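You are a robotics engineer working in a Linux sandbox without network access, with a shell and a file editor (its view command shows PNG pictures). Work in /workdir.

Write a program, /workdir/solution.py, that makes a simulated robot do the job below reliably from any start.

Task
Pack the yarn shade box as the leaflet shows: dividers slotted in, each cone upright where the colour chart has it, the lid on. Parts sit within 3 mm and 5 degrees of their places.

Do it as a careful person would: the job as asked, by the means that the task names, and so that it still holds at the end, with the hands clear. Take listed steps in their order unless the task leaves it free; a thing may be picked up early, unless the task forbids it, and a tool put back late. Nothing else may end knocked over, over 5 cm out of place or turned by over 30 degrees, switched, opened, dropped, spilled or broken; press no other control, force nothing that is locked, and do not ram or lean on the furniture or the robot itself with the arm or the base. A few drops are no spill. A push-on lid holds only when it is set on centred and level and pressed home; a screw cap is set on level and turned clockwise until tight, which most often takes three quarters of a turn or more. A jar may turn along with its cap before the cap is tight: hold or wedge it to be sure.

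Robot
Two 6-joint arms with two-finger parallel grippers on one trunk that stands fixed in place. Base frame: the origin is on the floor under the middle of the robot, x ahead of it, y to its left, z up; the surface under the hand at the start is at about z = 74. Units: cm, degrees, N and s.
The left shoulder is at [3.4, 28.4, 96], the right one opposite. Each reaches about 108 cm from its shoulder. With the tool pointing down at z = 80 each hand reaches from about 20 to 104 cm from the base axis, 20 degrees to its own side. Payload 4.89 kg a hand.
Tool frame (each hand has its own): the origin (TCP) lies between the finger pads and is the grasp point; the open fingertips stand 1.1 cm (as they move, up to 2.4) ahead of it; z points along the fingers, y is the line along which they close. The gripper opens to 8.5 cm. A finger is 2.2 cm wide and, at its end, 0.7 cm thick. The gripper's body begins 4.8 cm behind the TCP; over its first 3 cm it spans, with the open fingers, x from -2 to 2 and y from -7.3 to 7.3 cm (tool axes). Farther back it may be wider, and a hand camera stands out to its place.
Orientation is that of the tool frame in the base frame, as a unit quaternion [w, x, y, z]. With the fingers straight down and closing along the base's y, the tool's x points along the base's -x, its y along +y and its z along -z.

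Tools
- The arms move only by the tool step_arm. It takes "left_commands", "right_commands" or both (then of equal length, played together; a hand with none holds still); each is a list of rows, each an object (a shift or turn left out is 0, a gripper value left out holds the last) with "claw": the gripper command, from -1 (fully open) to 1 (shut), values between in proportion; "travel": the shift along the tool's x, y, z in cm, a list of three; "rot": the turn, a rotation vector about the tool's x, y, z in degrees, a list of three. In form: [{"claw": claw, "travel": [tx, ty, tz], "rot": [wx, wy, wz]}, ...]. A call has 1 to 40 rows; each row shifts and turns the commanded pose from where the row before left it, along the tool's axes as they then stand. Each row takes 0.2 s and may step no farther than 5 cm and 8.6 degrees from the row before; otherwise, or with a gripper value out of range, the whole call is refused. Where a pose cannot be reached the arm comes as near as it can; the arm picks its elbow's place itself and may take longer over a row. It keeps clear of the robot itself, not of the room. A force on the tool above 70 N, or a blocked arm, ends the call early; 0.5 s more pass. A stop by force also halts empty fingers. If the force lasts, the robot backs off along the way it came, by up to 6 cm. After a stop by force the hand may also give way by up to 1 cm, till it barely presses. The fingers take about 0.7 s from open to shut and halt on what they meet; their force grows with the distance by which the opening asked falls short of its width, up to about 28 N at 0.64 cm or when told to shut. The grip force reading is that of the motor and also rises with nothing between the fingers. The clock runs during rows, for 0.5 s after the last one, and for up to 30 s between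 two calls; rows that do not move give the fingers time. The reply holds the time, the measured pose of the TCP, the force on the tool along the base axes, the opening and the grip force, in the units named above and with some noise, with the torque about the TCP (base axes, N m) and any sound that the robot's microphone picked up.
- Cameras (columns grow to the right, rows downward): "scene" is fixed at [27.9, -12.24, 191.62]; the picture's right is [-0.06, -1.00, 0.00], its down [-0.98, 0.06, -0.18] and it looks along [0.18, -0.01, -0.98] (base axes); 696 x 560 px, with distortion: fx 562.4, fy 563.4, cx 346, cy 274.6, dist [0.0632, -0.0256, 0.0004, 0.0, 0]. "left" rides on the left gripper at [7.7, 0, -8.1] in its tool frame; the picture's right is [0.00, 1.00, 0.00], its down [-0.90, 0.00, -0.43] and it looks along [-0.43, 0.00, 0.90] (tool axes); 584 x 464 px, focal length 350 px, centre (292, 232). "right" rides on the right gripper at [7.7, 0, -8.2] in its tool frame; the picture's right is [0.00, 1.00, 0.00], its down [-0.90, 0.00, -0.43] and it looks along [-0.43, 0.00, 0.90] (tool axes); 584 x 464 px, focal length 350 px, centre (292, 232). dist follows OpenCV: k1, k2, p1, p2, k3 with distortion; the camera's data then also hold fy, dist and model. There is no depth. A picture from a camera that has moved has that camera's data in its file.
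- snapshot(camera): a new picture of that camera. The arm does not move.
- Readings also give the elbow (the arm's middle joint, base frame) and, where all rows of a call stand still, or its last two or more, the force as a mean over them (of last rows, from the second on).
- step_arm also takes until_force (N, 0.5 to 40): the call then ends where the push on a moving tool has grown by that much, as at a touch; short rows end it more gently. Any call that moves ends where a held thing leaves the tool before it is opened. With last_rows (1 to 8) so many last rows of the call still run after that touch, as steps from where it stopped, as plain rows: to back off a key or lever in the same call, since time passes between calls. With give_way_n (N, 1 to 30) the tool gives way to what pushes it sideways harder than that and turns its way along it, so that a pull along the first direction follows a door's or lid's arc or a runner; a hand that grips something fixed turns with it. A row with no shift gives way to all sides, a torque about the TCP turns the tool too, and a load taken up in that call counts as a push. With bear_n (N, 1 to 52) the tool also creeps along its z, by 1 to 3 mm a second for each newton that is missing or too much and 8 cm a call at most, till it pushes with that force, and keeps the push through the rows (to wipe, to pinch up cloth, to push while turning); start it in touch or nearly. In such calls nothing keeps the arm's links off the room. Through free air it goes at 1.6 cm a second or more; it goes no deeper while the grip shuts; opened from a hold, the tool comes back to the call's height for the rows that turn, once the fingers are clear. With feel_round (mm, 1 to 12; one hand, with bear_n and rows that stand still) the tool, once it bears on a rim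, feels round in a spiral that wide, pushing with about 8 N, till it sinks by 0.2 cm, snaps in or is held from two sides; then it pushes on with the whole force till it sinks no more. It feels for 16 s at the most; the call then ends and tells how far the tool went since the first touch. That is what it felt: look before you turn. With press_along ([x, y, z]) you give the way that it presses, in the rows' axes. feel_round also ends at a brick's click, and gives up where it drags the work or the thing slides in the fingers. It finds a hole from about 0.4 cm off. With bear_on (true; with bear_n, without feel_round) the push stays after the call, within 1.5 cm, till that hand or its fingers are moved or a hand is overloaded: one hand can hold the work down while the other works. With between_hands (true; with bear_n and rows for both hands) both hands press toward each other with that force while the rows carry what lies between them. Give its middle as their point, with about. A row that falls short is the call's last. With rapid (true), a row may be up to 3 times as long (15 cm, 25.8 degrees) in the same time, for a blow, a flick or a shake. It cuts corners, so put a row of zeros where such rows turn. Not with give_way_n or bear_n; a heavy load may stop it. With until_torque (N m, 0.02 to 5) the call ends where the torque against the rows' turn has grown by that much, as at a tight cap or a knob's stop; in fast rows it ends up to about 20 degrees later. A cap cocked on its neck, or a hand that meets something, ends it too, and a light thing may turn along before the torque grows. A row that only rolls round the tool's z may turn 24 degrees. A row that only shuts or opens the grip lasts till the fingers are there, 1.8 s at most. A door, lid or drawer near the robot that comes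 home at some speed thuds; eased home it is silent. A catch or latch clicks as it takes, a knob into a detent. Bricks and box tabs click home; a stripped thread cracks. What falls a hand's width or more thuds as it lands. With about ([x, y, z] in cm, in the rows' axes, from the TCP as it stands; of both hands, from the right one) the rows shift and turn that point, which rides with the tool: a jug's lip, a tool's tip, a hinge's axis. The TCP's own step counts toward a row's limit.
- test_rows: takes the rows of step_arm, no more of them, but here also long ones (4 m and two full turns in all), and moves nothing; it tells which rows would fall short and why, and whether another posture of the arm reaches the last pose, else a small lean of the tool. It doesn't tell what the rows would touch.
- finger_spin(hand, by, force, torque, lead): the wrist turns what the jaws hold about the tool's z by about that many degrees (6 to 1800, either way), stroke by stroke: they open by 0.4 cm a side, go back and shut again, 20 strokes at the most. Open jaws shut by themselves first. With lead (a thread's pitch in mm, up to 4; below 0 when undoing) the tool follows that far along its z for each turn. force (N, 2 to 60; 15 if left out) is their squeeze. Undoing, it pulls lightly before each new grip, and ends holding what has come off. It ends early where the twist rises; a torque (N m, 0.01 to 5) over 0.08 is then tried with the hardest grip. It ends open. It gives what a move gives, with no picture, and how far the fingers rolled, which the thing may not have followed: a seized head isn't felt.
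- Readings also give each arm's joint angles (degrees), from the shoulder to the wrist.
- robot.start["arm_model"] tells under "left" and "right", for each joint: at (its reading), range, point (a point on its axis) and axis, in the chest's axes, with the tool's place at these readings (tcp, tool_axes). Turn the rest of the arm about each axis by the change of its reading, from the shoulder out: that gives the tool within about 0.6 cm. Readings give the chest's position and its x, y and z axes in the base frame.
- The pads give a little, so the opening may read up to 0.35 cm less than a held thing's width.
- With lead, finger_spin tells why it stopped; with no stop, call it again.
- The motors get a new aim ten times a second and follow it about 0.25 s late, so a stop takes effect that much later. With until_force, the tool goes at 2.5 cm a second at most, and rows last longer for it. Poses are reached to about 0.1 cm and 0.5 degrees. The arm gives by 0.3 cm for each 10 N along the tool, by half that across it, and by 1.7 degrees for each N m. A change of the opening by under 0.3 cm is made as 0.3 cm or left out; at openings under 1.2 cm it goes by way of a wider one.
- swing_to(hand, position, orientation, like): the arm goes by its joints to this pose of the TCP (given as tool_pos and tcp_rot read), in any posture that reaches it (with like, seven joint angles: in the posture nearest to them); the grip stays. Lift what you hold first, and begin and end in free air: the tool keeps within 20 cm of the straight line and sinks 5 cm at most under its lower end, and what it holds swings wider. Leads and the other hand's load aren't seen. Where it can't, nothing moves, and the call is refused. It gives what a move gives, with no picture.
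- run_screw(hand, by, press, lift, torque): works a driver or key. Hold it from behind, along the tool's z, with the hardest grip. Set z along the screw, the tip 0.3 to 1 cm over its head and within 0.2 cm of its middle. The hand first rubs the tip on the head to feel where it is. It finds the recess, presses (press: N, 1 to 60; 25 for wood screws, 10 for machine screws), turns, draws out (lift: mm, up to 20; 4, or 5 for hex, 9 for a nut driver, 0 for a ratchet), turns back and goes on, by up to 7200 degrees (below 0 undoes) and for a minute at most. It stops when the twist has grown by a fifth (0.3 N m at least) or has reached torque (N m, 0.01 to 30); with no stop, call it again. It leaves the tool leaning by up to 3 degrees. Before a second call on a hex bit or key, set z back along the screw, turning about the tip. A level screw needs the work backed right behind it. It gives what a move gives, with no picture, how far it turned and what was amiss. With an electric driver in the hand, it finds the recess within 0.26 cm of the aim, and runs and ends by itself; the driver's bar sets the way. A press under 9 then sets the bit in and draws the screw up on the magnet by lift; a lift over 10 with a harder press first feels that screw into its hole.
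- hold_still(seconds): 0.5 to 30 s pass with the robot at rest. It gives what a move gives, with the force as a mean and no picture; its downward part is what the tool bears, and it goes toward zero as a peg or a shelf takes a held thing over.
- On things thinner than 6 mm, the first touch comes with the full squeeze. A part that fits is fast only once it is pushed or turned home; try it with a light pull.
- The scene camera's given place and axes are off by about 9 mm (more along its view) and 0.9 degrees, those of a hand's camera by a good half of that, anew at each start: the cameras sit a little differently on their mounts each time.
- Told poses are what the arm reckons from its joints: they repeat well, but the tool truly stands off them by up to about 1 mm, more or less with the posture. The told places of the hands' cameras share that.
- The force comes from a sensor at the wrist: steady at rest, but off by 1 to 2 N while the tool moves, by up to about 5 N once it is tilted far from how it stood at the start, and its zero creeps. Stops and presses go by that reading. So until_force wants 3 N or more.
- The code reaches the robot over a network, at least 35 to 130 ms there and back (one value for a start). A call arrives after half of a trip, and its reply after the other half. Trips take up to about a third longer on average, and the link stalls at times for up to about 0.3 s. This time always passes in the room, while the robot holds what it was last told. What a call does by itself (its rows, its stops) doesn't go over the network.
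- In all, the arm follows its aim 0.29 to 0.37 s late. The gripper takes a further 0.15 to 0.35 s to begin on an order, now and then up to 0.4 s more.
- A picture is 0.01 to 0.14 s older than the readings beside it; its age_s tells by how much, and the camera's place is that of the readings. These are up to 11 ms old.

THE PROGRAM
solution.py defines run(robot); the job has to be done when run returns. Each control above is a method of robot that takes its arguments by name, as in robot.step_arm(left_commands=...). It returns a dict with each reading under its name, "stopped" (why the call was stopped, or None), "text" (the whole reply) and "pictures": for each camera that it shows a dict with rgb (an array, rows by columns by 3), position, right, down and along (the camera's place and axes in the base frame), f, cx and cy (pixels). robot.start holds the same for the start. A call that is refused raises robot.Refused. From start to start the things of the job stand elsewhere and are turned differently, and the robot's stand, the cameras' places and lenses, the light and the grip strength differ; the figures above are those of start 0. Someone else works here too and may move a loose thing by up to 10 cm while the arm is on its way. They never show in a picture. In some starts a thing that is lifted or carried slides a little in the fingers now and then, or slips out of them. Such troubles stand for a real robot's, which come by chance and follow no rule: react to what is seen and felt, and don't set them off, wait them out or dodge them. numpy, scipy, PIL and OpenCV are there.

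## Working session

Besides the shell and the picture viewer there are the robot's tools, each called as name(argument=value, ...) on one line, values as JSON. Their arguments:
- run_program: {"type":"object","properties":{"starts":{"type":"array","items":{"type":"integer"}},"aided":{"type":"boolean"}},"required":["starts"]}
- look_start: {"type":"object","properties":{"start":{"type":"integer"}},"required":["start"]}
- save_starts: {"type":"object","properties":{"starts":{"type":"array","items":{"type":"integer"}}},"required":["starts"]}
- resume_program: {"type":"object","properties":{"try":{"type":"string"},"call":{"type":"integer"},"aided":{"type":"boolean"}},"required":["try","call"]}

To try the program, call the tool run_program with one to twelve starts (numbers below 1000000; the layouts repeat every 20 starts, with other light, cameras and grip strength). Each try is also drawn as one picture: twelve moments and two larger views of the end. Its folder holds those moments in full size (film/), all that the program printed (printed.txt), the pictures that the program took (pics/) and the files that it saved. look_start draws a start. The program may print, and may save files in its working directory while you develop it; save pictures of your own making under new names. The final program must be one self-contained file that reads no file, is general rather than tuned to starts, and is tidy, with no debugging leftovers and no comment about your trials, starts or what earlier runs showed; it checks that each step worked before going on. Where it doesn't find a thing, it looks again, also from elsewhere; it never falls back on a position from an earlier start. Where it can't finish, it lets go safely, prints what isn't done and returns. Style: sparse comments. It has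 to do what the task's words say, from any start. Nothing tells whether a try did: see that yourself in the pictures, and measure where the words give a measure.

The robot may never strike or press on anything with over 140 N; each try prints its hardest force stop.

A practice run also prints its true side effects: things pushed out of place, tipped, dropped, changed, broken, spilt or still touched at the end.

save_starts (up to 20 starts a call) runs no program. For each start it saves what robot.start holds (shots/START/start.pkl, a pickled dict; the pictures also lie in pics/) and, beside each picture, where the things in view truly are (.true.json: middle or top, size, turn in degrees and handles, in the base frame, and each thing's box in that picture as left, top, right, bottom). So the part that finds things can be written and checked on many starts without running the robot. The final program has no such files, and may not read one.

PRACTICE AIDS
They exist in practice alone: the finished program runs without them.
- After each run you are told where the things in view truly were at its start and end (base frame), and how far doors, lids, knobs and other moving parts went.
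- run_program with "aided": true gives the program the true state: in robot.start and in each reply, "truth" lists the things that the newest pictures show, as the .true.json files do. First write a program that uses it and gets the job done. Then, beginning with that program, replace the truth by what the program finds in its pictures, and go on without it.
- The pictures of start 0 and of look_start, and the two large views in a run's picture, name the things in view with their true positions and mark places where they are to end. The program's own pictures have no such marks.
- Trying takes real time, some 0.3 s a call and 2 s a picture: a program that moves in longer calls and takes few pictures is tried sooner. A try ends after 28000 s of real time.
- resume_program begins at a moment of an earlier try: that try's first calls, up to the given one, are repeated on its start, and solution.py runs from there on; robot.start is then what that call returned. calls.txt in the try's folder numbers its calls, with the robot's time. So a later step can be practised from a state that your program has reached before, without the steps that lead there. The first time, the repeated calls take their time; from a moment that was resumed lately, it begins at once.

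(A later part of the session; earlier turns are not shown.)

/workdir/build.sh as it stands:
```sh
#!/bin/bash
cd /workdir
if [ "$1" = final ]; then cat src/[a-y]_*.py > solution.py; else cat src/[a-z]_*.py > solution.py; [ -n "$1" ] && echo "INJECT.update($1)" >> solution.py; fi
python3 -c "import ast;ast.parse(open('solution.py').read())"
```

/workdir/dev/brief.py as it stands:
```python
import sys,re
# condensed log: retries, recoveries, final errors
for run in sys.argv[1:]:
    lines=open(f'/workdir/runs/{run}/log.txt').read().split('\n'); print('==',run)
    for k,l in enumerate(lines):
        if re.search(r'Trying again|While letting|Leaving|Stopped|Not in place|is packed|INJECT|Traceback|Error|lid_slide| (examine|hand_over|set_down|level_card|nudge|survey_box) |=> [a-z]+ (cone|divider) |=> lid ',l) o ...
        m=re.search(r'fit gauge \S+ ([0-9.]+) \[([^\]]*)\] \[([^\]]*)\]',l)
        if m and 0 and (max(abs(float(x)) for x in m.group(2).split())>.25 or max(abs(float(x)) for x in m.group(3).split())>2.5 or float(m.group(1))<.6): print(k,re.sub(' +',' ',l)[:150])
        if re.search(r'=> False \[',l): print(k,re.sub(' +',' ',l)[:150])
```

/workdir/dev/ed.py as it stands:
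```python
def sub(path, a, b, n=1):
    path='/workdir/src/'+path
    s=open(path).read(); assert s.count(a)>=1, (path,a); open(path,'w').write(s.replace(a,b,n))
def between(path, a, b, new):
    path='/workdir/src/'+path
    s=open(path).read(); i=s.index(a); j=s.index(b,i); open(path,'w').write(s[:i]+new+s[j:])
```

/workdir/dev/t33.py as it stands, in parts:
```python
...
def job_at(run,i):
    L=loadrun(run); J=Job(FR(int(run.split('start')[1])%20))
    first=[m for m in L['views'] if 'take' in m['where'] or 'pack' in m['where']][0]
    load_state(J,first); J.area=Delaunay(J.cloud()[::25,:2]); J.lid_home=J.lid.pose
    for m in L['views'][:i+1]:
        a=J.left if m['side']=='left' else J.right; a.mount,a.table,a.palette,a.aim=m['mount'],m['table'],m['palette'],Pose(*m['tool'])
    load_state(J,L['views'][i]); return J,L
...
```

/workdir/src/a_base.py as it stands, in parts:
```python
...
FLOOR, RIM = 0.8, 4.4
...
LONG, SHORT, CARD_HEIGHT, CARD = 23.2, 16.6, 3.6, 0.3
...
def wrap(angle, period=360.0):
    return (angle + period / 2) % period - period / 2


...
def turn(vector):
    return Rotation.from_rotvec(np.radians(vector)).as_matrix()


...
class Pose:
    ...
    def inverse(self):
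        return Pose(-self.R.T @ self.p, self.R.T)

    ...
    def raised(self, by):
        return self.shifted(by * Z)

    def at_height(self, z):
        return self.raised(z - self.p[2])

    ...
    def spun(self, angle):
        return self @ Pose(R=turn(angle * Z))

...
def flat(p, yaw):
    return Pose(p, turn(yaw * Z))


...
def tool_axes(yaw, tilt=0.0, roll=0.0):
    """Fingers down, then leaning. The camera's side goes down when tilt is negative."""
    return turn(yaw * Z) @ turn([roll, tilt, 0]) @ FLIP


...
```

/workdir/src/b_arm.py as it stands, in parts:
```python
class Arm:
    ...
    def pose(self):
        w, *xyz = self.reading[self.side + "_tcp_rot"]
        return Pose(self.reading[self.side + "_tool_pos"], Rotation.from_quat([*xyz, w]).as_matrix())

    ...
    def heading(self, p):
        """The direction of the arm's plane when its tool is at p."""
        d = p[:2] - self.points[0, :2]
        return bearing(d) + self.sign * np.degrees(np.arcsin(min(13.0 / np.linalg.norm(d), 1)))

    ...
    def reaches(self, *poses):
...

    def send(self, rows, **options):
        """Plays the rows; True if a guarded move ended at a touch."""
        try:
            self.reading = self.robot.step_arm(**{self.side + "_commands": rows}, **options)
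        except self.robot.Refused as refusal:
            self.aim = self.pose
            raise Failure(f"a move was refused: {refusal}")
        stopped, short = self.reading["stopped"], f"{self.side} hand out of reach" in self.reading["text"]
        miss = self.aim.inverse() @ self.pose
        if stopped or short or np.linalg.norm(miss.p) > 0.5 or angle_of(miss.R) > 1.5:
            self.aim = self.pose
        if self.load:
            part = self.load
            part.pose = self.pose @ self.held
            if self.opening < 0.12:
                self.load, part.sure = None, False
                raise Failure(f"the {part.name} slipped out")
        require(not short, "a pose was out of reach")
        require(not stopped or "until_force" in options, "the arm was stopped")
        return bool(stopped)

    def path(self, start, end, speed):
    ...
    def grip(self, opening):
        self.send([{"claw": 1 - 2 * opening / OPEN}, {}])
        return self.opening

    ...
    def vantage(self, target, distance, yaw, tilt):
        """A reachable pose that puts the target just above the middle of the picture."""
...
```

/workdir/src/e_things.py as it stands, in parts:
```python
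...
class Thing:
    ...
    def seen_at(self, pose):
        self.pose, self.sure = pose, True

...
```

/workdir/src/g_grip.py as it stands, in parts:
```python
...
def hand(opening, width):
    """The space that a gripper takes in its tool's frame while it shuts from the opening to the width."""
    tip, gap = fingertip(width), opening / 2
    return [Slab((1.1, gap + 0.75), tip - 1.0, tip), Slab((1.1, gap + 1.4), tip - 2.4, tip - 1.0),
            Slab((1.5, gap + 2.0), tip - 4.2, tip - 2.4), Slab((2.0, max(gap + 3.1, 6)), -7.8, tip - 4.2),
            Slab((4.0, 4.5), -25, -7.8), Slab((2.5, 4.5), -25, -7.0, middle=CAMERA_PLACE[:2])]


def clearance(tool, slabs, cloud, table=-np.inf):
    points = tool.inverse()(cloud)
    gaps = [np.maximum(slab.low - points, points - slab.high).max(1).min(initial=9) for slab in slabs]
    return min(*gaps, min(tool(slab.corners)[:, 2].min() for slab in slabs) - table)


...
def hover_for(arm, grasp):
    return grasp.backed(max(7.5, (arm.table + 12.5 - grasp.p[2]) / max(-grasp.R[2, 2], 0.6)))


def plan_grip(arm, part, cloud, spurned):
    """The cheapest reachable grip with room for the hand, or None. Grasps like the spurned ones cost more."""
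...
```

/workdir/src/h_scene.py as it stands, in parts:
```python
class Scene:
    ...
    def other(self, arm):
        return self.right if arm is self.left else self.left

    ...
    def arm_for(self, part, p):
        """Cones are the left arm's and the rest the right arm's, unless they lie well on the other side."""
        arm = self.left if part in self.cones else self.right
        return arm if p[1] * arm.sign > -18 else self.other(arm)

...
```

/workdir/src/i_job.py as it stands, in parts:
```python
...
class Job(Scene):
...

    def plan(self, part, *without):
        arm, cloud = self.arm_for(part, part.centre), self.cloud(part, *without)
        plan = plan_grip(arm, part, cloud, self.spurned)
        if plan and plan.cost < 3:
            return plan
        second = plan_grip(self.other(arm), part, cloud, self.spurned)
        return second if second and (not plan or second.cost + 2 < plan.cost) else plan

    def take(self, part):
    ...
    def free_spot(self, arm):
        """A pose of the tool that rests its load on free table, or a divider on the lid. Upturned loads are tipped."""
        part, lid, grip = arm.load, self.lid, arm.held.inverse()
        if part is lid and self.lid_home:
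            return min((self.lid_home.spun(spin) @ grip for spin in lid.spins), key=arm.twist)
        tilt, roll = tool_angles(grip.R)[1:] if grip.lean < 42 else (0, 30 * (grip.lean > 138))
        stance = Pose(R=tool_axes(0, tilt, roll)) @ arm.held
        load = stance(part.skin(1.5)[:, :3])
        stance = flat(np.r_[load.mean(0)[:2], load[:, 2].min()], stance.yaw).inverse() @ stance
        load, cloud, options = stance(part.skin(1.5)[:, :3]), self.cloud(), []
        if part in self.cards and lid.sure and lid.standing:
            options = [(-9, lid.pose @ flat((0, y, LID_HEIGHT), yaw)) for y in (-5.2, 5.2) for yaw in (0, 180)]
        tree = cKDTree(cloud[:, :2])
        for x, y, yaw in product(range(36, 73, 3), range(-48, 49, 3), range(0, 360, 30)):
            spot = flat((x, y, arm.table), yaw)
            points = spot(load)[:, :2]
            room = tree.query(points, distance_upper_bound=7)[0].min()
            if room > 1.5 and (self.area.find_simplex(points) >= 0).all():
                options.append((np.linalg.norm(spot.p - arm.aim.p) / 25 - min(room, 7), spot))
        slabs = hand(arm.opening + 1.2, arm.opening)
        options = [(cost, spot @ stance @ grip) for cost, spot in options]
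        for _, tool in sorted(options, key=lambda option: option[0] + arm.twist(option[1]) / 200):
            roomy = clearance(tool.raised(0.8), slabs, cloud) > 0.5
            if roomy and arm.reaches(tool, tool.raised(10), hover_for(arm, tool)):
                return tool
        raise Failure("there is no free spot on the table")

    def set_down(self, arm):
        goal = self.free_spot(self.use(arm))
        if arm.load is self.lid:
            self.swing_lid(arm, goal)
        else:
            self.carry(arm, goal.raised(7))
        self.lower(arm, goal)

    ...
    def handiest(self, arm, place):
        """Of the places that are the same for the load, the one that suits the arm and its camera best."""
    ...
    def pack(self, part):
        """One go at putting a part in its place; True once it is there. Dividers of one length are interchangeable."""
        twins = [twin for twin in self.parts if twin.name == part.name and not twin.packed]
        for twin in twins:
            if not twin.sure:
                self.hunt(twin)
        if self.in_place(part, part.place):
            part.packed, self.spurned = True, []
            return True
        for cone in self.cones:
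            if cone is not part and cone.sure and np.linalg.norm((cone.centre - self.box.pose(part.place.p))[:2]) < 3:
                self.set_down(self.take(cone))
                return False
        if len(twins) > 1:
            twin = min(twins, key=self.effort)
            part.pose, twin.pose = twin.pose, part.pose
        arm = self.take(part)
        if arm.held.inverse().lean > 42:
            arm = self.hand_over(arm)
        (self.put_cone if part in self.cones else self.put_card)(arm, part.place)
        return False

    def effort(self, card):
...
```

```bash
cd /workdir && python3 - <<'EOF'
import sys
sys.path.insert(0,'dev')
from ed import sub, between
sub('b_arm.py','''    def send(self, rows, **options):
''','''    def covers(self, p):
        """Whether the hand gets well above that point, pointing down."""
        return self.reaches(Pose(p + 10 * Z, tool_axes(self.heading(p))))

    def send(self, rows, **options):
''')
sub('i_job.py','''    def plan(self, part, *without):
        arm, cloud = self.arm_for(part, part.centre), self.cloud(part, *without)
        plan = plan_grip(arm, part, cloud, self.spurned)
        if plan and plan.cost < 3:
            return plan
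        second = plan_grip(self.other(arm), part, cloud, self.spurned)
        return second if second and (not plan or second.cost + 2 < plan.cost) else plan
''','''    def packer(self, arm, part):
        """This arm, unless only the other one reaches the part's place."""
        top = self.box.pose(part.place(part.points.max(0) * Z))
        return arm if arm.covers(top) or not self.other(arm).covers(top) else self.other(arm)

    def plan(self, part, *without):
        """The best grip of either arm, or None. A lying part will end up in the other hand."""
        usual, cloud, best = self.arm_for(part, part.centre), self.cloud(part, *without), None
        for arm in (usual, self.other(usual)):
            holder = arm if part.pose.R[2, 2] > 0.7 else self.other(arm)
            plan = None if best and best.cost < 3 else plan_grip(arm, part, cloud, self.spurned)
            if plan:
                cost = plan.cost + 2 * (arm is not usual) + 4 * (self.packer(holder, part) is not holder)
                best = best if best and best.cost <= cost else plan._replace(cost=cost)
        return best
''')
sub('i_job.py','''        slabs = hand(arm.opening + 1.2, arm.opening)
        options = [(cost, spot @ stance @ grip) for cost, spot in options]
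''','''        slabs, packer = hand(arm.opening + 1.2, arm.opening), self.packer(arm, part)
        options = [(cost, spot @ stance @ grip) for cost, spot in options]
''')
sub('i_job.py','''            roomy = clearance(tool.raised(0.8), slabs, cloud) > 0.5
            if roomy and arm.reaches(tool, tool.raised(10), hover_for(arm, tool)):
''','''            roomy = packer.covers(tool.p) and clearance(tool.raised(0.8), slabs, cloud) > 0.5
            if roomy and arm.reaches(tool, tool.raised(10), hover_for(arm, tool)):
''')
sub('i_job.py','''        (self.put_cone if part in self.cones else self.put_card)(arm, part.place)
        return False
''','''        if self.packer(arm, part) is arm:
            (self.put_cone if part in self.cones else self.put_card)(arm, part.place)
        else:
            self.set_down(arm)
        return False
''')
EOF
./build.sh; cat dev/lib.py | head -30; cat > dev/t41.py <<'EOF'
from t33 import *
import time, json, glob
np.set_printoptions(suppress=True,precision=2,linewidth=200)
J,L=job_at('025_start31',83); arm=J.left; part=J.cones[8]
t=time.time(); p=J.plan(part); print(p.cost,p.arm.side,p.grip.cost,time.time()-t)
g=p.grip
arm.load,arm.held=part,g.seat.inverse(); arm.aim=part.pose@g.seat; arm.reading=dict(arm.reading,left_grip_width=3.08)
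print(J.packer(arm,part).side)
t=time.time(); tool=J.free_spot(arm); print(tool.p,time.time()-t)
part.pose=tool@arm.held; arm.load=None
p=J.plan(part); print(p.cost,p.arm.side,p.grip.cost)
EOF
python3 dev/t41.py
```

```text
import sys,glob,json,pickle,time,os
sys.path.insert(0,'/workdir/dev')
for f in sorted(glob.glob('/workdir/src/[a-y]_*.py')): exec(compile(open(f).read(),f,'exec'))
from mont import mont
np.set_printoptions(suppress=True,linewidth=200,precision=3)
class FakeArm:
    def __init__(s,pose,opening,mount=None,table=74.0): s.pose=pose;s.opening=opening;s.mount=np.zeros(6) if mount is None else np.array(mount);s.table=table
CAM=Pose([7.7,0,-8.2],np.array([[0,1,0],[-.903,0,-.43],[-.43,0,.903]]).T)
def mkview(pic,opening=8.5,mount=None):
    told=Pose(pic['position'], np.array([pic[k] for k in ("right","down","along")]).T)
    return View(pic,FakeArm(told@CAM.inverse(),opening,mount))
def draw(v,items=(),gain=1.0,mask=True):
    im=np.clip(v.rgb[...,::-1]*gain,0,255).astype(np.uint8).copy()
    if mask:
        c,_=cv2.findContours(v.clear,cv2.RETR_LIST,cv2.CHAIN_APPROX_SIMPLE); cv2.drawContours(im,c,-1,(255,0,255),1)
    for P in items:
        for u in np.atleast_2d(v.project(P)):
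            if abs(u).max()<5000: cv2.circle(im,(int(u[0]*16),int(u[1]*16)),10,(0,0,255),-1,cv2.LINE_AA,4)
    return im
def loadrun(d):
    d=d if d.startswith('runs') else 'runs/'+d
    L=pickle.load(open(d+'/log.pkl','rb'))
    files=sorted(f for f in glob.glob(d+'/pics/*.png') if not os.path.basename(f).startswith('000_'))
    files.sort(key=lambda f:int(os.path.basename(f).split('_')[0]))
    for m,f in zip(L['views'],files): m['file']=f
    assert len(files)==len(L['views']),(len(files),len(L['views']))
    return L
def getview(L,i,mount=None):
    m=L['views'][i]; pic=json.load(open(m['file'][:-3]+'json')); pic['rgb']=cv2.imread(m['file'])[...,::-1]
    a=FakeArm(Pose(*m['tool']),m['opening'],m['mount'] if mount is None else mount,m['table']); a.side=m['side']
4.0192865746544575 left 0.0 2.9195799827575684
right
[60.   27.   80.27] 1.1664373874664307
2.013238650367645 right 0.0
```

```bash
cd /workdir && python3 - <<'EOF'
import sys
sys.path.insert(0,'dev')
from ed import sub, between
sub('i_job.py','''        slabs, packer = hand(arm.opening + 1.2, arm.opening), self.packer(arm, part)
''','''        slabs = hand(arm.opening + 1.2, arm.opening)
''')
sub('i_job.py','''        tree = cKDTree(cloud[:, :2])
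''','''        tree, packer = cKDTree(cloud[:, :2]), self.packer(arm, part)
        near = arm.aim.p if packer is arm else self.box.pose.p
''')
sub('i_job.py','''np.linalg.norm(spot.p - arm.aim.p) / 25''','''np.linalg.norm(spot.p - near) / 25''')
EOF
./build.sh; python3 dev/t41.py
```

```text
4.0192865746544575 left 0.0 3.688076972961426
right
[57.   18.   80.27] 0.7202465534210205
2.040636041318806 right 0.0
```

run_program(starts=[51,32,34,35,37])

```text
start 51: the program ran to its end; ended at 788 s after 423 calls; force stops 0; side effects: none; picture: runs/026_start51/film.png
truly, at the start (base frame, cm): shade box middle [64.9, -11.0, 76.2], turned 109.0 degrees; long divider middle [61.7, -42.5, 76.4], turned -79.0 degrees; long divider middle [64.6, -42.0, 76.4], turned -79.0 degrees; short divider middle [52.8, -44.2, 76.4], turned -79.0 degrees; short divider middle [55.8, -43.7, 76.4], turned -79.0 degrees; short divider middle [58.7, -43.1, 76.4], turned -79.0 degrees; sample cone middle [86.6, 8.4, 77.0], turned -72.0 degrees; sample cone middle [59.0, 31.6, 77.0], turned 145.0 degrees; sample cone middle [81.4, 18.4, 77.0], turned -122.0 degrees; sample cone middle [52.5, 8.8, 77.0], turned 42.0 degrees; sample cone middle [75.4, 33.1, 77.0], turned -76.0 degrees; sample cone middle [62.2, 24.0, 77.0], turned 166.0 degrees; sample cone middle [68.8, 25.8, 77.0], turned 95.0 degrees; sample cone middle [51.6, 22.6, 77.0], turned -165.0 degrees; sample cone middle [71.3, 43.4, 77.0], turned -130.0 degrees; sample cone middle [67.6, 15.7, 77.0], turned 4.0 degrees
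truly, at the end (base frame, cm): shade box middle [65.0, -10.9, 76.2], turned 109.0 degrees; long divider middle [62.3, -11.8, 76.6], turned -71.0 degrees; long divider middle [67.7, -9.9, 76.6], turned -71.0 degrees; short divider middle [66.9, -16.3, 76.6], turned 19.0 degrees; short divider middle [65.1, -10.9, 76.6], turned 19.0 degrees; short divider middle [63.2, -5.4, 76.6], turned 19.0 degrees; sample cone middle [62.3, -20.7, 77.8], turned -143.0 degrees; sample cone middle [60.6, -15.4, 77.8], turned 149.0 degrees; sample cone middle [58.7, -10.0, 77.8], turned -162.0 degrees; sample cone middle [56.9, -4.6, 77.8], turned 30.0 degrees; sample cone middle [67.8, -18.9, 77.8], turned -28.0 degrees; sample cone middle [65.9, -13.6, 77.8], turned 140.0 degrees; sample cone middle [64.1, -8.1, 77.8], turned 70.0 degrees; sample cone middle [62.3, -2.8, 77.8], turned -177.0 degrees; sample cone middle [73.1, -17.2, 77.8], turned 144.0 degrees; sample cone middle [71.3, -11.8, 77.8], turned -7.0 degrees
1 retries; The box is packed.

start 32: the program ran to its end; ended at 770 s after 413 calls; force stops 0; side effects: none; picture: runs/026_start32/film.png
truly, at the start (base frame, cm): shade box middle [63.1, -12.2, 76.2], turned -167.0 degrees; long divider middle [54.7, -43.0, 76.4], turned -84.0 degrees; long divider middle [57.7, -42.7, 76.4], turned -84.0 degrees; short divider middle [45.8, -43.9, 76.4], turned -84.0 degrees; short divider middle [48.7, -43.6, 76.4], turned -84.0 degrees; short divider middle [51.7, -43.3, 76.4], turned -84.0 degrees; sample cone middle [67.6, 9.2, 77.0], turned 40.0 degrees; sample cone middle [48.6, 38.0, 77.0], turned -54.0 degrees; sample cone middle [47.1, 15.6, 77.0], turned 8.0 degrees; sample cone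 middle [58.2, 28.7, 77.0], turned -166.0 degrees; sample cone middle [75.5, 34.9, 77.0], turned 55.0 degrees; sample cone middle [55.4, 13.2, 77.0], turned -54.0 degrees; sample cone middle [79.7, 8.2, 77.0], turned -58.0 degrees; sample cone middle [55.0, 5.2, 77.0], turned 139.0 degrees; sample cone middle [72.9, 26.7, 77.0], turned -36.0 degrees; sample cone middle [64.8, 36.5, 77.0], turned -37.0 degrees
truly, at the end (base frame, cm): shade box middle [62.9, -12.0, 76.2], turned -167.0 degrees; long divider middle [63.5, -14.8, 76.6], turned 13.0 degrees; long divider middle [62.3, -9.2, 76.6], turned 13.0 degrees; short divider middle [68.5, -10.7, 76.6], turned 102.0 degrees; short divider middle [62.9, -12.0, 76.6], turned 102.0 degrees; short divider middle [57.3, -13.3, 76.6], turned 102.0 degrees; sample cone middle [72.6, -15.7, 77.8], turned 41.0 degrees; sample cone middle [66.9, -16.9, 77.8], turned -102.0 degrees; sample cone middle [61.4, -18.1, 77.8], turned -40.0 degrees; sample cone middle [55.9, -19.4, 77.8], turned -169.0 degrees; sample cone middle [71.3, -10.1, 77.8], turned -53.0 degrees; sample cone middle [65.7, -11.4, 77.8], turned -71.0 degrees; sample cone middle [60.2, -12.7, 77.8], turned -76.0 degrees; sample cone middle [54.6, -13.8, 77.8], turned 136.0 degrees; sample cone middle [70.1, -4.6, 77.8], turned -9.0 degrees; sample cone middle [64.5, -5.9, 77.8], turned -100.0 degrees
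1 retries; The box is packed.

start 34: the program ran to its end; ended at 766 s after 399 calls; force stops 0; side effects: none; picture: runs/026_start34/film.png
truly, at the start (base frame, cm): shade box middle [54.8, 0.3, 76.2], turned 176.0 degrees; long divider middle [50.6, -30.9, 76.4], turned -87.0 degrees; long divider middle [53.6, -30.8, 76.4], turned -87.0 degrees; short divider middle [41.6, -31.5, 76.4], turned -87.0 degrees; short divider middle [44.6, -31.3, 76.4], turned -87.0 degrees; short divider middle [47.6, -31.1, 76.4], turned -87.0 degrees; sample cone middle [50.5, 30.4, 77.0], turned -17.0 degrees; sample cone middle [47.7, 18.4, 77.0], turned 44.0 degrees; sample cone middle [76.5, 40.2, 77.0], turned -155.0 degrees; sample cone middle [61.3, 48.9, 77.0], turned -105.0 degrees; sample cone middle [68.7, 26.8, 77.0], turned 52.0 degrees; sample cone middle [58.0, 15.8, 77.0], turned -21.0 degrees; sample cone middle [68.4, 45.8, 77.0], turned -10.0 degrees; sample cone middle [77.0, 8.9, 77.0], turned -72.0 degrees; sample cone middle [41.6, 41.9, 77.0], turned 15.0 degrees; sample cone middle [63.2, 34.7, 77.0], turned -91.0 degrees
truly, at the end (base frame, cm): shade box middle [54.6, 0.3, 76.2], turned 176.0 degrees; long divider middle [54.4, -2.6, 76.6], turned -4.0 degrees; long divider middle [54.8, 3.1, 76.6], turned -4.0 degrees; short divider middle [60.3, -0.1, 76.6], turned 86.0 degrees; short divider middle [54.6, 0.3, 76.6], turned 86.0 degrees; short divider middle [48.9, 0.7, 76.6], turned 86.0 degrees; sample cone middle [62.8, -6.0, 77.8], turned -49.0 degrees; sample cone middle [57.0, -5.7, 77.8], turned 10.0 degrees; sample cone middle [51.4, -5.3, 77.8], turned -175.0 degrees; sample cone middle [45.7, -4.9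, 77.8], turned -139.0 degrees; sample cone middle [57.4, 0.1, 77.8], turned -55.0 degrees; sample cone middle [51.8, 0.5, 77.8], turned -59.0 degrees; sample cone middle [46.1, 0.8, 77.8], turned -91.0 degrees; sample cone middle [63.5, 5.4, 77.8], turned 11.0 degrees; sample cone middle [57.8, 5.7, 77.8], turned -170.0 degrees; sample cone middle [52.1, 6.1, 77.8], turned -161.0 degrees
0 retries; The box is packed.

start 35: the program ran to its end; ended at 777 s after 416 calls; force stops 0; side effects: none; picture: runs/026_start35/film.png
truly, at the start (base frame, cm): shade box middle [60.1, -9.1, 76.2], turned -91.0 degrees; long divider middle [63.2, -37.4, 76.4], turned -96.0 degrees; long divider middle [66.2, -37.8, 76.4], turned -96.0 degrees; short divider middle [54.2, -36.4, 76.4], turned -96.0 degrees; short divider middle [57.2, -36.8, 76.4], turned -96.0 degrees; short divider middle [60.2, -37.1, 76.4], turned -96.0 degrees; sample cone middle [81.0, 12.5, 77.0], turned -1.0 degrees; sample cone middle [71.0, 22.6, 77.0], turned 117.0 degrees; sample cone middle [62.8, 37.6, 77.0], turned -156.0 degrees; sample cone middle [62.5, 21.6, 77.0], turned -19.0 degrees; sample cone middle [82.7, 20.6, 77.0], turned -173.0 degrees; sample cone middle [62.8, 10.4, 77.0], turned -151.0 degrees; sample cone middle [59.9, 29.4, 77.0], turned -121.0 degrees; sample cone middle [78.6, -1.0, 77.0], turned 9.0 degrees; sample cone middle [54.1, 40.0, 77.0], turned -69.0 degrees; sample cone middle [79.2, 28.5, 77.0], turned -169.0 degrees
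truly, at the end (base frame, cm): shade box middle [60.1, -9.3, 76.2], turned -91.0 degrees; long divider middle [62.9, -9.3, 76.6], turned 89.0 degrees; long divider middle [57.2, -9.2, 76.6], turned 89.0 degrees; short divider middle [60.0, -9.2, 76.6], turned -1.0 degrees; short divider middle [60.0, -15.0, 76.6], turned 0.0 degrees; sample cone middle [65.7, -12.2, 77.8], turned 158.0 degrees; sample cone middle [65.7, -17.9, 77.8], turned -63.0 degrees; sample cone middle [60.1, -6.4, 77.8], turned -167.0 degrees; sample cone middle [60.1, -12.1, 77.8], turned -152.0 degrees; sample cone middle [59.9, -17.8, 77.8], turned 53.0 degrees; sample cone middle [54.4, -6.4, 77.8], turned 161.0 degrees; sample cone middle [54.3, -12.0, 77.8], turned 116.0 degrees; sample cone middle [54.3, -17.8, 77.8], turned 92.0 degrees; box lid middle [60.1, -9.3, 79.3], turned 89.0 degrees; strip rack middle [60.2, -37.1, 74.8], turned -96.0 degrees
1 retries; The box is packed.

start 37: the program ran to its end; ended at 799 s after 429 calls; force stops 0; side effects: none; picture: runs/026_start37/film.png
truly, at the start (base frame, cm): shade box middle [64.8, 1.3, 76.2], turned 1.0 degrees; long divider middle [44.8, -26.2, 76.4], turned -89.0 degrees; long divider middle [47.8, -26.2, 76.4], turned -89.0 degrees; short divider middle [35.8, -26.3, 76.4], turned -89.0 degrees; short divider middle [38.8, -26.2, 76.4], turned -89.0 degrees; short divider middle [41.8, -26.2, 76.4], turned -89.0 degrees; sample cone middle [74.4, 25.6, 77.0], turned -152.0 degrees; sample cone middle [47.3, 34.4, 77.0], turned -105.0 degrees; sample cone middle [59.1, 34.0, 77.0], turned 56.0 degrees; sample cone middle [43.4, -7.8, 77.0], turned -108.0 degrees; sample cone middle [60.7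, 26.7, 77.0], turned -132.0 degrees; sample cone middle [36.5, 22.4, 77.0], turned -62.0 degrees; sample cone middle [40.1, 10.3, 77.0], turned 32.0 degrees; sample cone middle [48.0, 15.7, 77.0], turned -113.0 degrees; sample cone middle [37.6, 51.1, 77.0], turned -15.0 degrees; sample cone middle [67.2, 17.0, 77.0], turned 160.0 degrees
truly, at the end (base frame, cm): shade box middle [64.6, 1.0, 76.2], turned 1.0 degrees; long divider middle [64.5, 3.9, 76.6], turned -179.0 degrees; long divider middle [64.6, -1.8, 76.6], turned -179.0 degrees; short divider middle [64.6, 1.0, 76.6], turned -89.0 degrees; short divider middle [70.3, 1.1, 76.6], turned -89.0 degrees; sample cone middle [67.4, 6.7, 77.8], turned -18.0 degrees; sample cone middle [73.1, 6.8, 77.8], turned -48.0 degrees; sample cone middle [67.4, 1.1, 77.8], turned 17.0 degrees; sample cone middle [73.2, 1.1, 77.8], turned -113.0 degrees; sample cone middle [61.8, -4.7, 77.8], turned 176.0 degrees; sample cone middle [67.5, -4.6, 77.8], turned 11.0 degrees; sample cone middle [73.2, -4.6, 77.8], turned -140.0 degrees; box lid middle [64.6, 1.0, 79.3], turned 1.0 degrees; strip rack middle [41.9, -26.2, 74.8], turned -89.0 degrees
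0 retries; The box is packed.
```

```bash
cd /workdir && python3 dev/brief.py 026_start51 026_start32 026_start34 026_start35 026_start37 | cut -c1-170; grep -n "seize Plan" runs/026_start51/log.txt | grep cone | cut -c1-130
```

```text
== 026_start51
1  2.8 survey_box left
6  39.5 survey_box right
284 Trying again: the yellow cone is not where it was
442  579.0 set_down left
605  753.8 lid_slide P[ 0.01 -0. -0.01][-0. 0. 0.]
618  769.1 examine right [ 65. -10.9 77. ] lid
622  783.2 => lid True (array([ 64.89, -10.91, 79.26]), 'up', array([0., 0., 1.]), 'yaw 108') None
627 The box is packed.
== 026_start32
1  3.1 survey_box left
6  37.8 survey_box right
251 Trying again: the red cone is not where it was
603  734.0 lid_slide P[-0.05 0.01 -0.01][ 0. 0. -0.]
616  751.1 examine right [ 63.1 -11.9 77. ] lid
620  765.3 => lid True (array([ 63.02, -11.93, 79.23]), 'up', array([0., 0., 1.]), 'yaw -167') None
625 The box is packed.
== 026_start34
1  3.9 survey_box left
6  42.2 survey_box right
578  726.0 lid_slide P[-0.01 0.01 0.01][ 0.1 -0.1 0. ]
593  745.5 examine right [54.6 0.3 77. ] lid
597  760.0 => lid True (array([54.6 , 0.23, 79.32]), 'up', array([0., 0., 1.]), 'yaw -4') None
602 The box is packed.
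== 026_start35
1  3.7 survey_box left
6  40.8 survey_box right
111  213.0 !! right ['move', 'travel'] ['stopped in row 8 (right hand): the held thing left the tool; the commanded pose is now the measured one'] [ 54.71 -31.62 86.15] 0
112 Trying again: the short divider slipped out
116  214.0 examine right [ 54.8 -32.4 77. ] short divider
128  227.0 => short divider True (array([ 54.24, -36.42, 76.29]), 'up', array([0., 0., 1.]), 'yaw 84') None
613  742.1 lid_slide P[-0.01 0. -0.01][ 0. 0. -0.]
626  757.8 examine right [60. -9.3 77. ] lid
630  771.9 => lid True (array([59.98, -9.25, 79.17]), 'up', array([0., 0., 1.]), 'yaw 89') None
635 The box is packed.
== 026_start37
1  3.9 survey_box left
6  51.9 survey_box right
607  759.9 lid_slide P[-0.05 -0. -0.01][-0. 0. -0.]
621  779.1 examine right [64.7 1. 77. ] lid
625  793.5 => lid True (array([64.61, 0.94, 79.22]), 'up', array([0., 0., 1.]), 'yaw -179') None
630 The box is packed.
232: 327.7       seize Plan(0.0 left red cone open 4.7 w 3.0 at [0.  0.  0.3] ang [-15.   0.   0.])
256: 355.9       seize Plan(0.0 left orange cone open 4.7 w 3.0 at [0.  0.  0.3] ang [0. 0. 0.])
280: 384.2       seize Plan(0.1 left yellow cone open 4.7 w 3.0 at [0.  0.  0.3] ang [-15.   0.   0.])
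291: 398.6       seize Plan(0.0 left yellow cone open 4.7 w 3.0 at [0.  0.  0.3] ang [0. 0. 0.])
315: 426.1       seize Plan(0.1 left green cone open 4.7 w 3.0 at [0.  0.  0.3] ang [-15.   0.   0.])
339: 451.4       seize Plan(0.0 left teal cone open 4.7 w 3.0 at [0.  0.  0.3] ang [0. 0. 0.])
363: 478.8       seize Plan(0.0 left blue cone open 4.7 w 3.0 at [0.  0.  0.3] ang [0. 0. 0.])
387: 507.1       seize Plan(0.0 left purple cone open 4.7 w 3.0 at [0.  0.  0.3] ang [0. 0. 0.])
411: 536.3       seize Plan(0.1 left pink cone open 4.7 w 3.0 at [0.  0.  0.3] ang [-15.   0.   0.])
435: 563.6       seize Plan(4.0 left brown cone open 4.7 w 3.0 at [0.  0.  0.3] ang [15.  0.  0.])
452: 599.3       seize Plan(2.0 right brown cone open 4.7 w 3.0 at [0.  0.  0.3] ang [45.  0.  0.])
476: 632.7       seize Plan(0.0 left grey cone open 4.7 w 3.0 at [0.  0.  0.3] ang [-15.   0.   0.])
500: 661.0       seize Plan(0.5 left black cone open 4.7 w 3.0 at [-0.3  0.1  0.4] ang [-15.  -8.   0.])
524: 688.9       seize Plan(0.0 left white cone open 4.7 w 3.0 at [0.  0.  0.3] ang [-15.   0.   0.])
```

View /workdir/runs/026_start51/film.png

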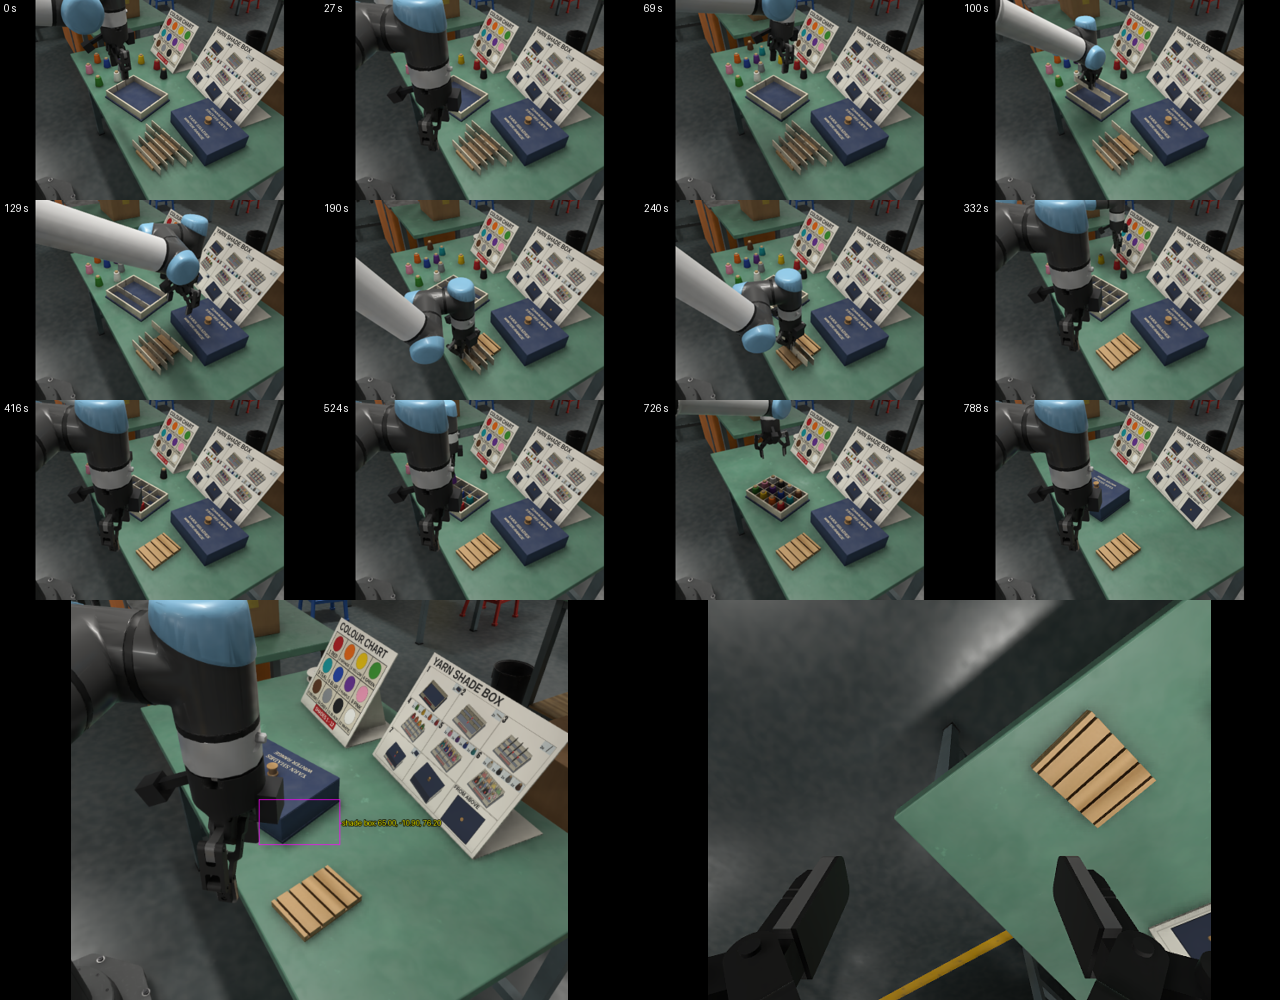

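```bash
cd /workdir && cat > dev/t42.py <<'EOF'
from t33 import *
import glob,json
# layout ranges
rows={}
for n in range(20):
    for f in glob.glob(f'/workdir/shots/{n}/pics/*scene*.true.json'):
        T=json.load(open(f)); T=T if isinstance(T,list) else T.get('things',T)
        for t in T: rows.setdefault(t['name'],[]).append(t.get('centre') or t.get('middle'))
for k,v in rows.items():
    v=np.array([x for x in v if x is not None],float)
    if len(v): print(k,len(v),v.min(0)[:2],v.max(0)[:2])
J,L=job_at('025_start31',83)
rng=np.random.default_rng(1); bad={}
for t in J.parts: t.sure=t.packed=False
J.rack.sure=False
N=60
for k in range(N):
    box=flat((rng.choice([50,53,70,73]),rng.choice([-16,-13,6,9]),74),rng.uniform(0,360)); J.box.seen_at(box)
    def note(w): bad.setdefault(w,[]).append((*box.p[:2].round(),round(box.yaw)))
    for arm in J.arms:
        centre, heading = box(RIM * Z), arm.heading(box.p)
        across, aside = heading + wrap(box.yaw + 90 - heading, 180), 9 * turn(heading * Z) @ Y
        st = [(across, -18, 0), (heading, 24, aside), (heading, 12, -aside),(heading - 85, 0, 0), (heading + 85, 0, 0)]
        n=sum(arm.vantage(centre+s,29,y,t) is not None for y,t,s in st)
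        if n<3: note('prepare '+arm.side)
    arm=J.right; heading=arm.heading(box.p)
    if sum(arm.vantage(box(RIM*Z),28,heading+y,t) is not None for y,t in ((60,8),(0,-8),(-60,8)))<2: note('audit')
    for card in J.cards:
        a=J.packer(J.right,card)
        if a is not J.right: note('card by left')
        g=[g for g in card.grips if g.cost==0][0]; a.load,a.held=card,g.seat.inverse(); a.reading=dict(a.reading,**{a.side+'_grip_width':.3})
        if a.held.R[0,0]>0: a.held=a.held.spun(180)
        try:
            place=J.handiest(a,card.place); station = place @ Pose((-4.5 if card.length == LONG else -1.5, 0, 6.4))
            if not a.reaches(box@station@a.held.inverse()): note('station')
            seat=box@place; h=a.heading(seat.p)
            if a.vantage(seat.p,26,h+wrap(seat.yaw+90-h,180),-16) is None: note('card check')
        except Failure as e: note(str(e))
        a.load=None
    for cone in J.cones:
        a=J.packer(J.left,cone)
        g=[g for g in cone.grips if g.cost==0][0]; a.load,a.held=cone,g.seat.inverse(); a.reading=dict(a.reading,**{a.side+'_grip_width':3.1})
        try: J.handiest(a,cone.place)
        except Failure as e: note('cone')
        a.load=None
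    lid=J.lid; a=J.packer(J.right,lid)
    if a is not J.right: note('lid by left')
    g=[g for g in lid.grips if g.cost==0][0]; a.load,a.held=lid,g.seat.inverse(); a.reading=dict(a.reading,**{a.side+'_grip_width':2.6})
    try:
        goal=box@J.handiest(a,lid.place)@a.held.inverse(); w=box.p-7*X+(9-(goal.R@a.held.p)[2])*Z
        if not a.reaches(Pose(w,goal.R),goal.at_height(w[2])): note('lid swing')
    except Failure as e: note(str(e))
    a.load=None
for k,v in bad.items(): print(k,len(v),sorted(set(v))[:8])
EOF
timeout 560 python3 dev/t42.py
```

```text
shade box 20 [ 49.2 -12.2] [69.8  6.1]
long divider 40 [ 44.8 -43.1] [ 66.2 -22.6]
short divider 60 [ 35.8 -44.2] [ 60.2 -21.2]
sample cone 200 [ 36.5 -12.8] [89.  54.2]
card by left 3 [(np.float64(73.0), np.float64(9.0), -132), (np.float64(73.0), np.float64(9.0), 23), (np.float64(73.0), np.float64(9.0), 59)]
```

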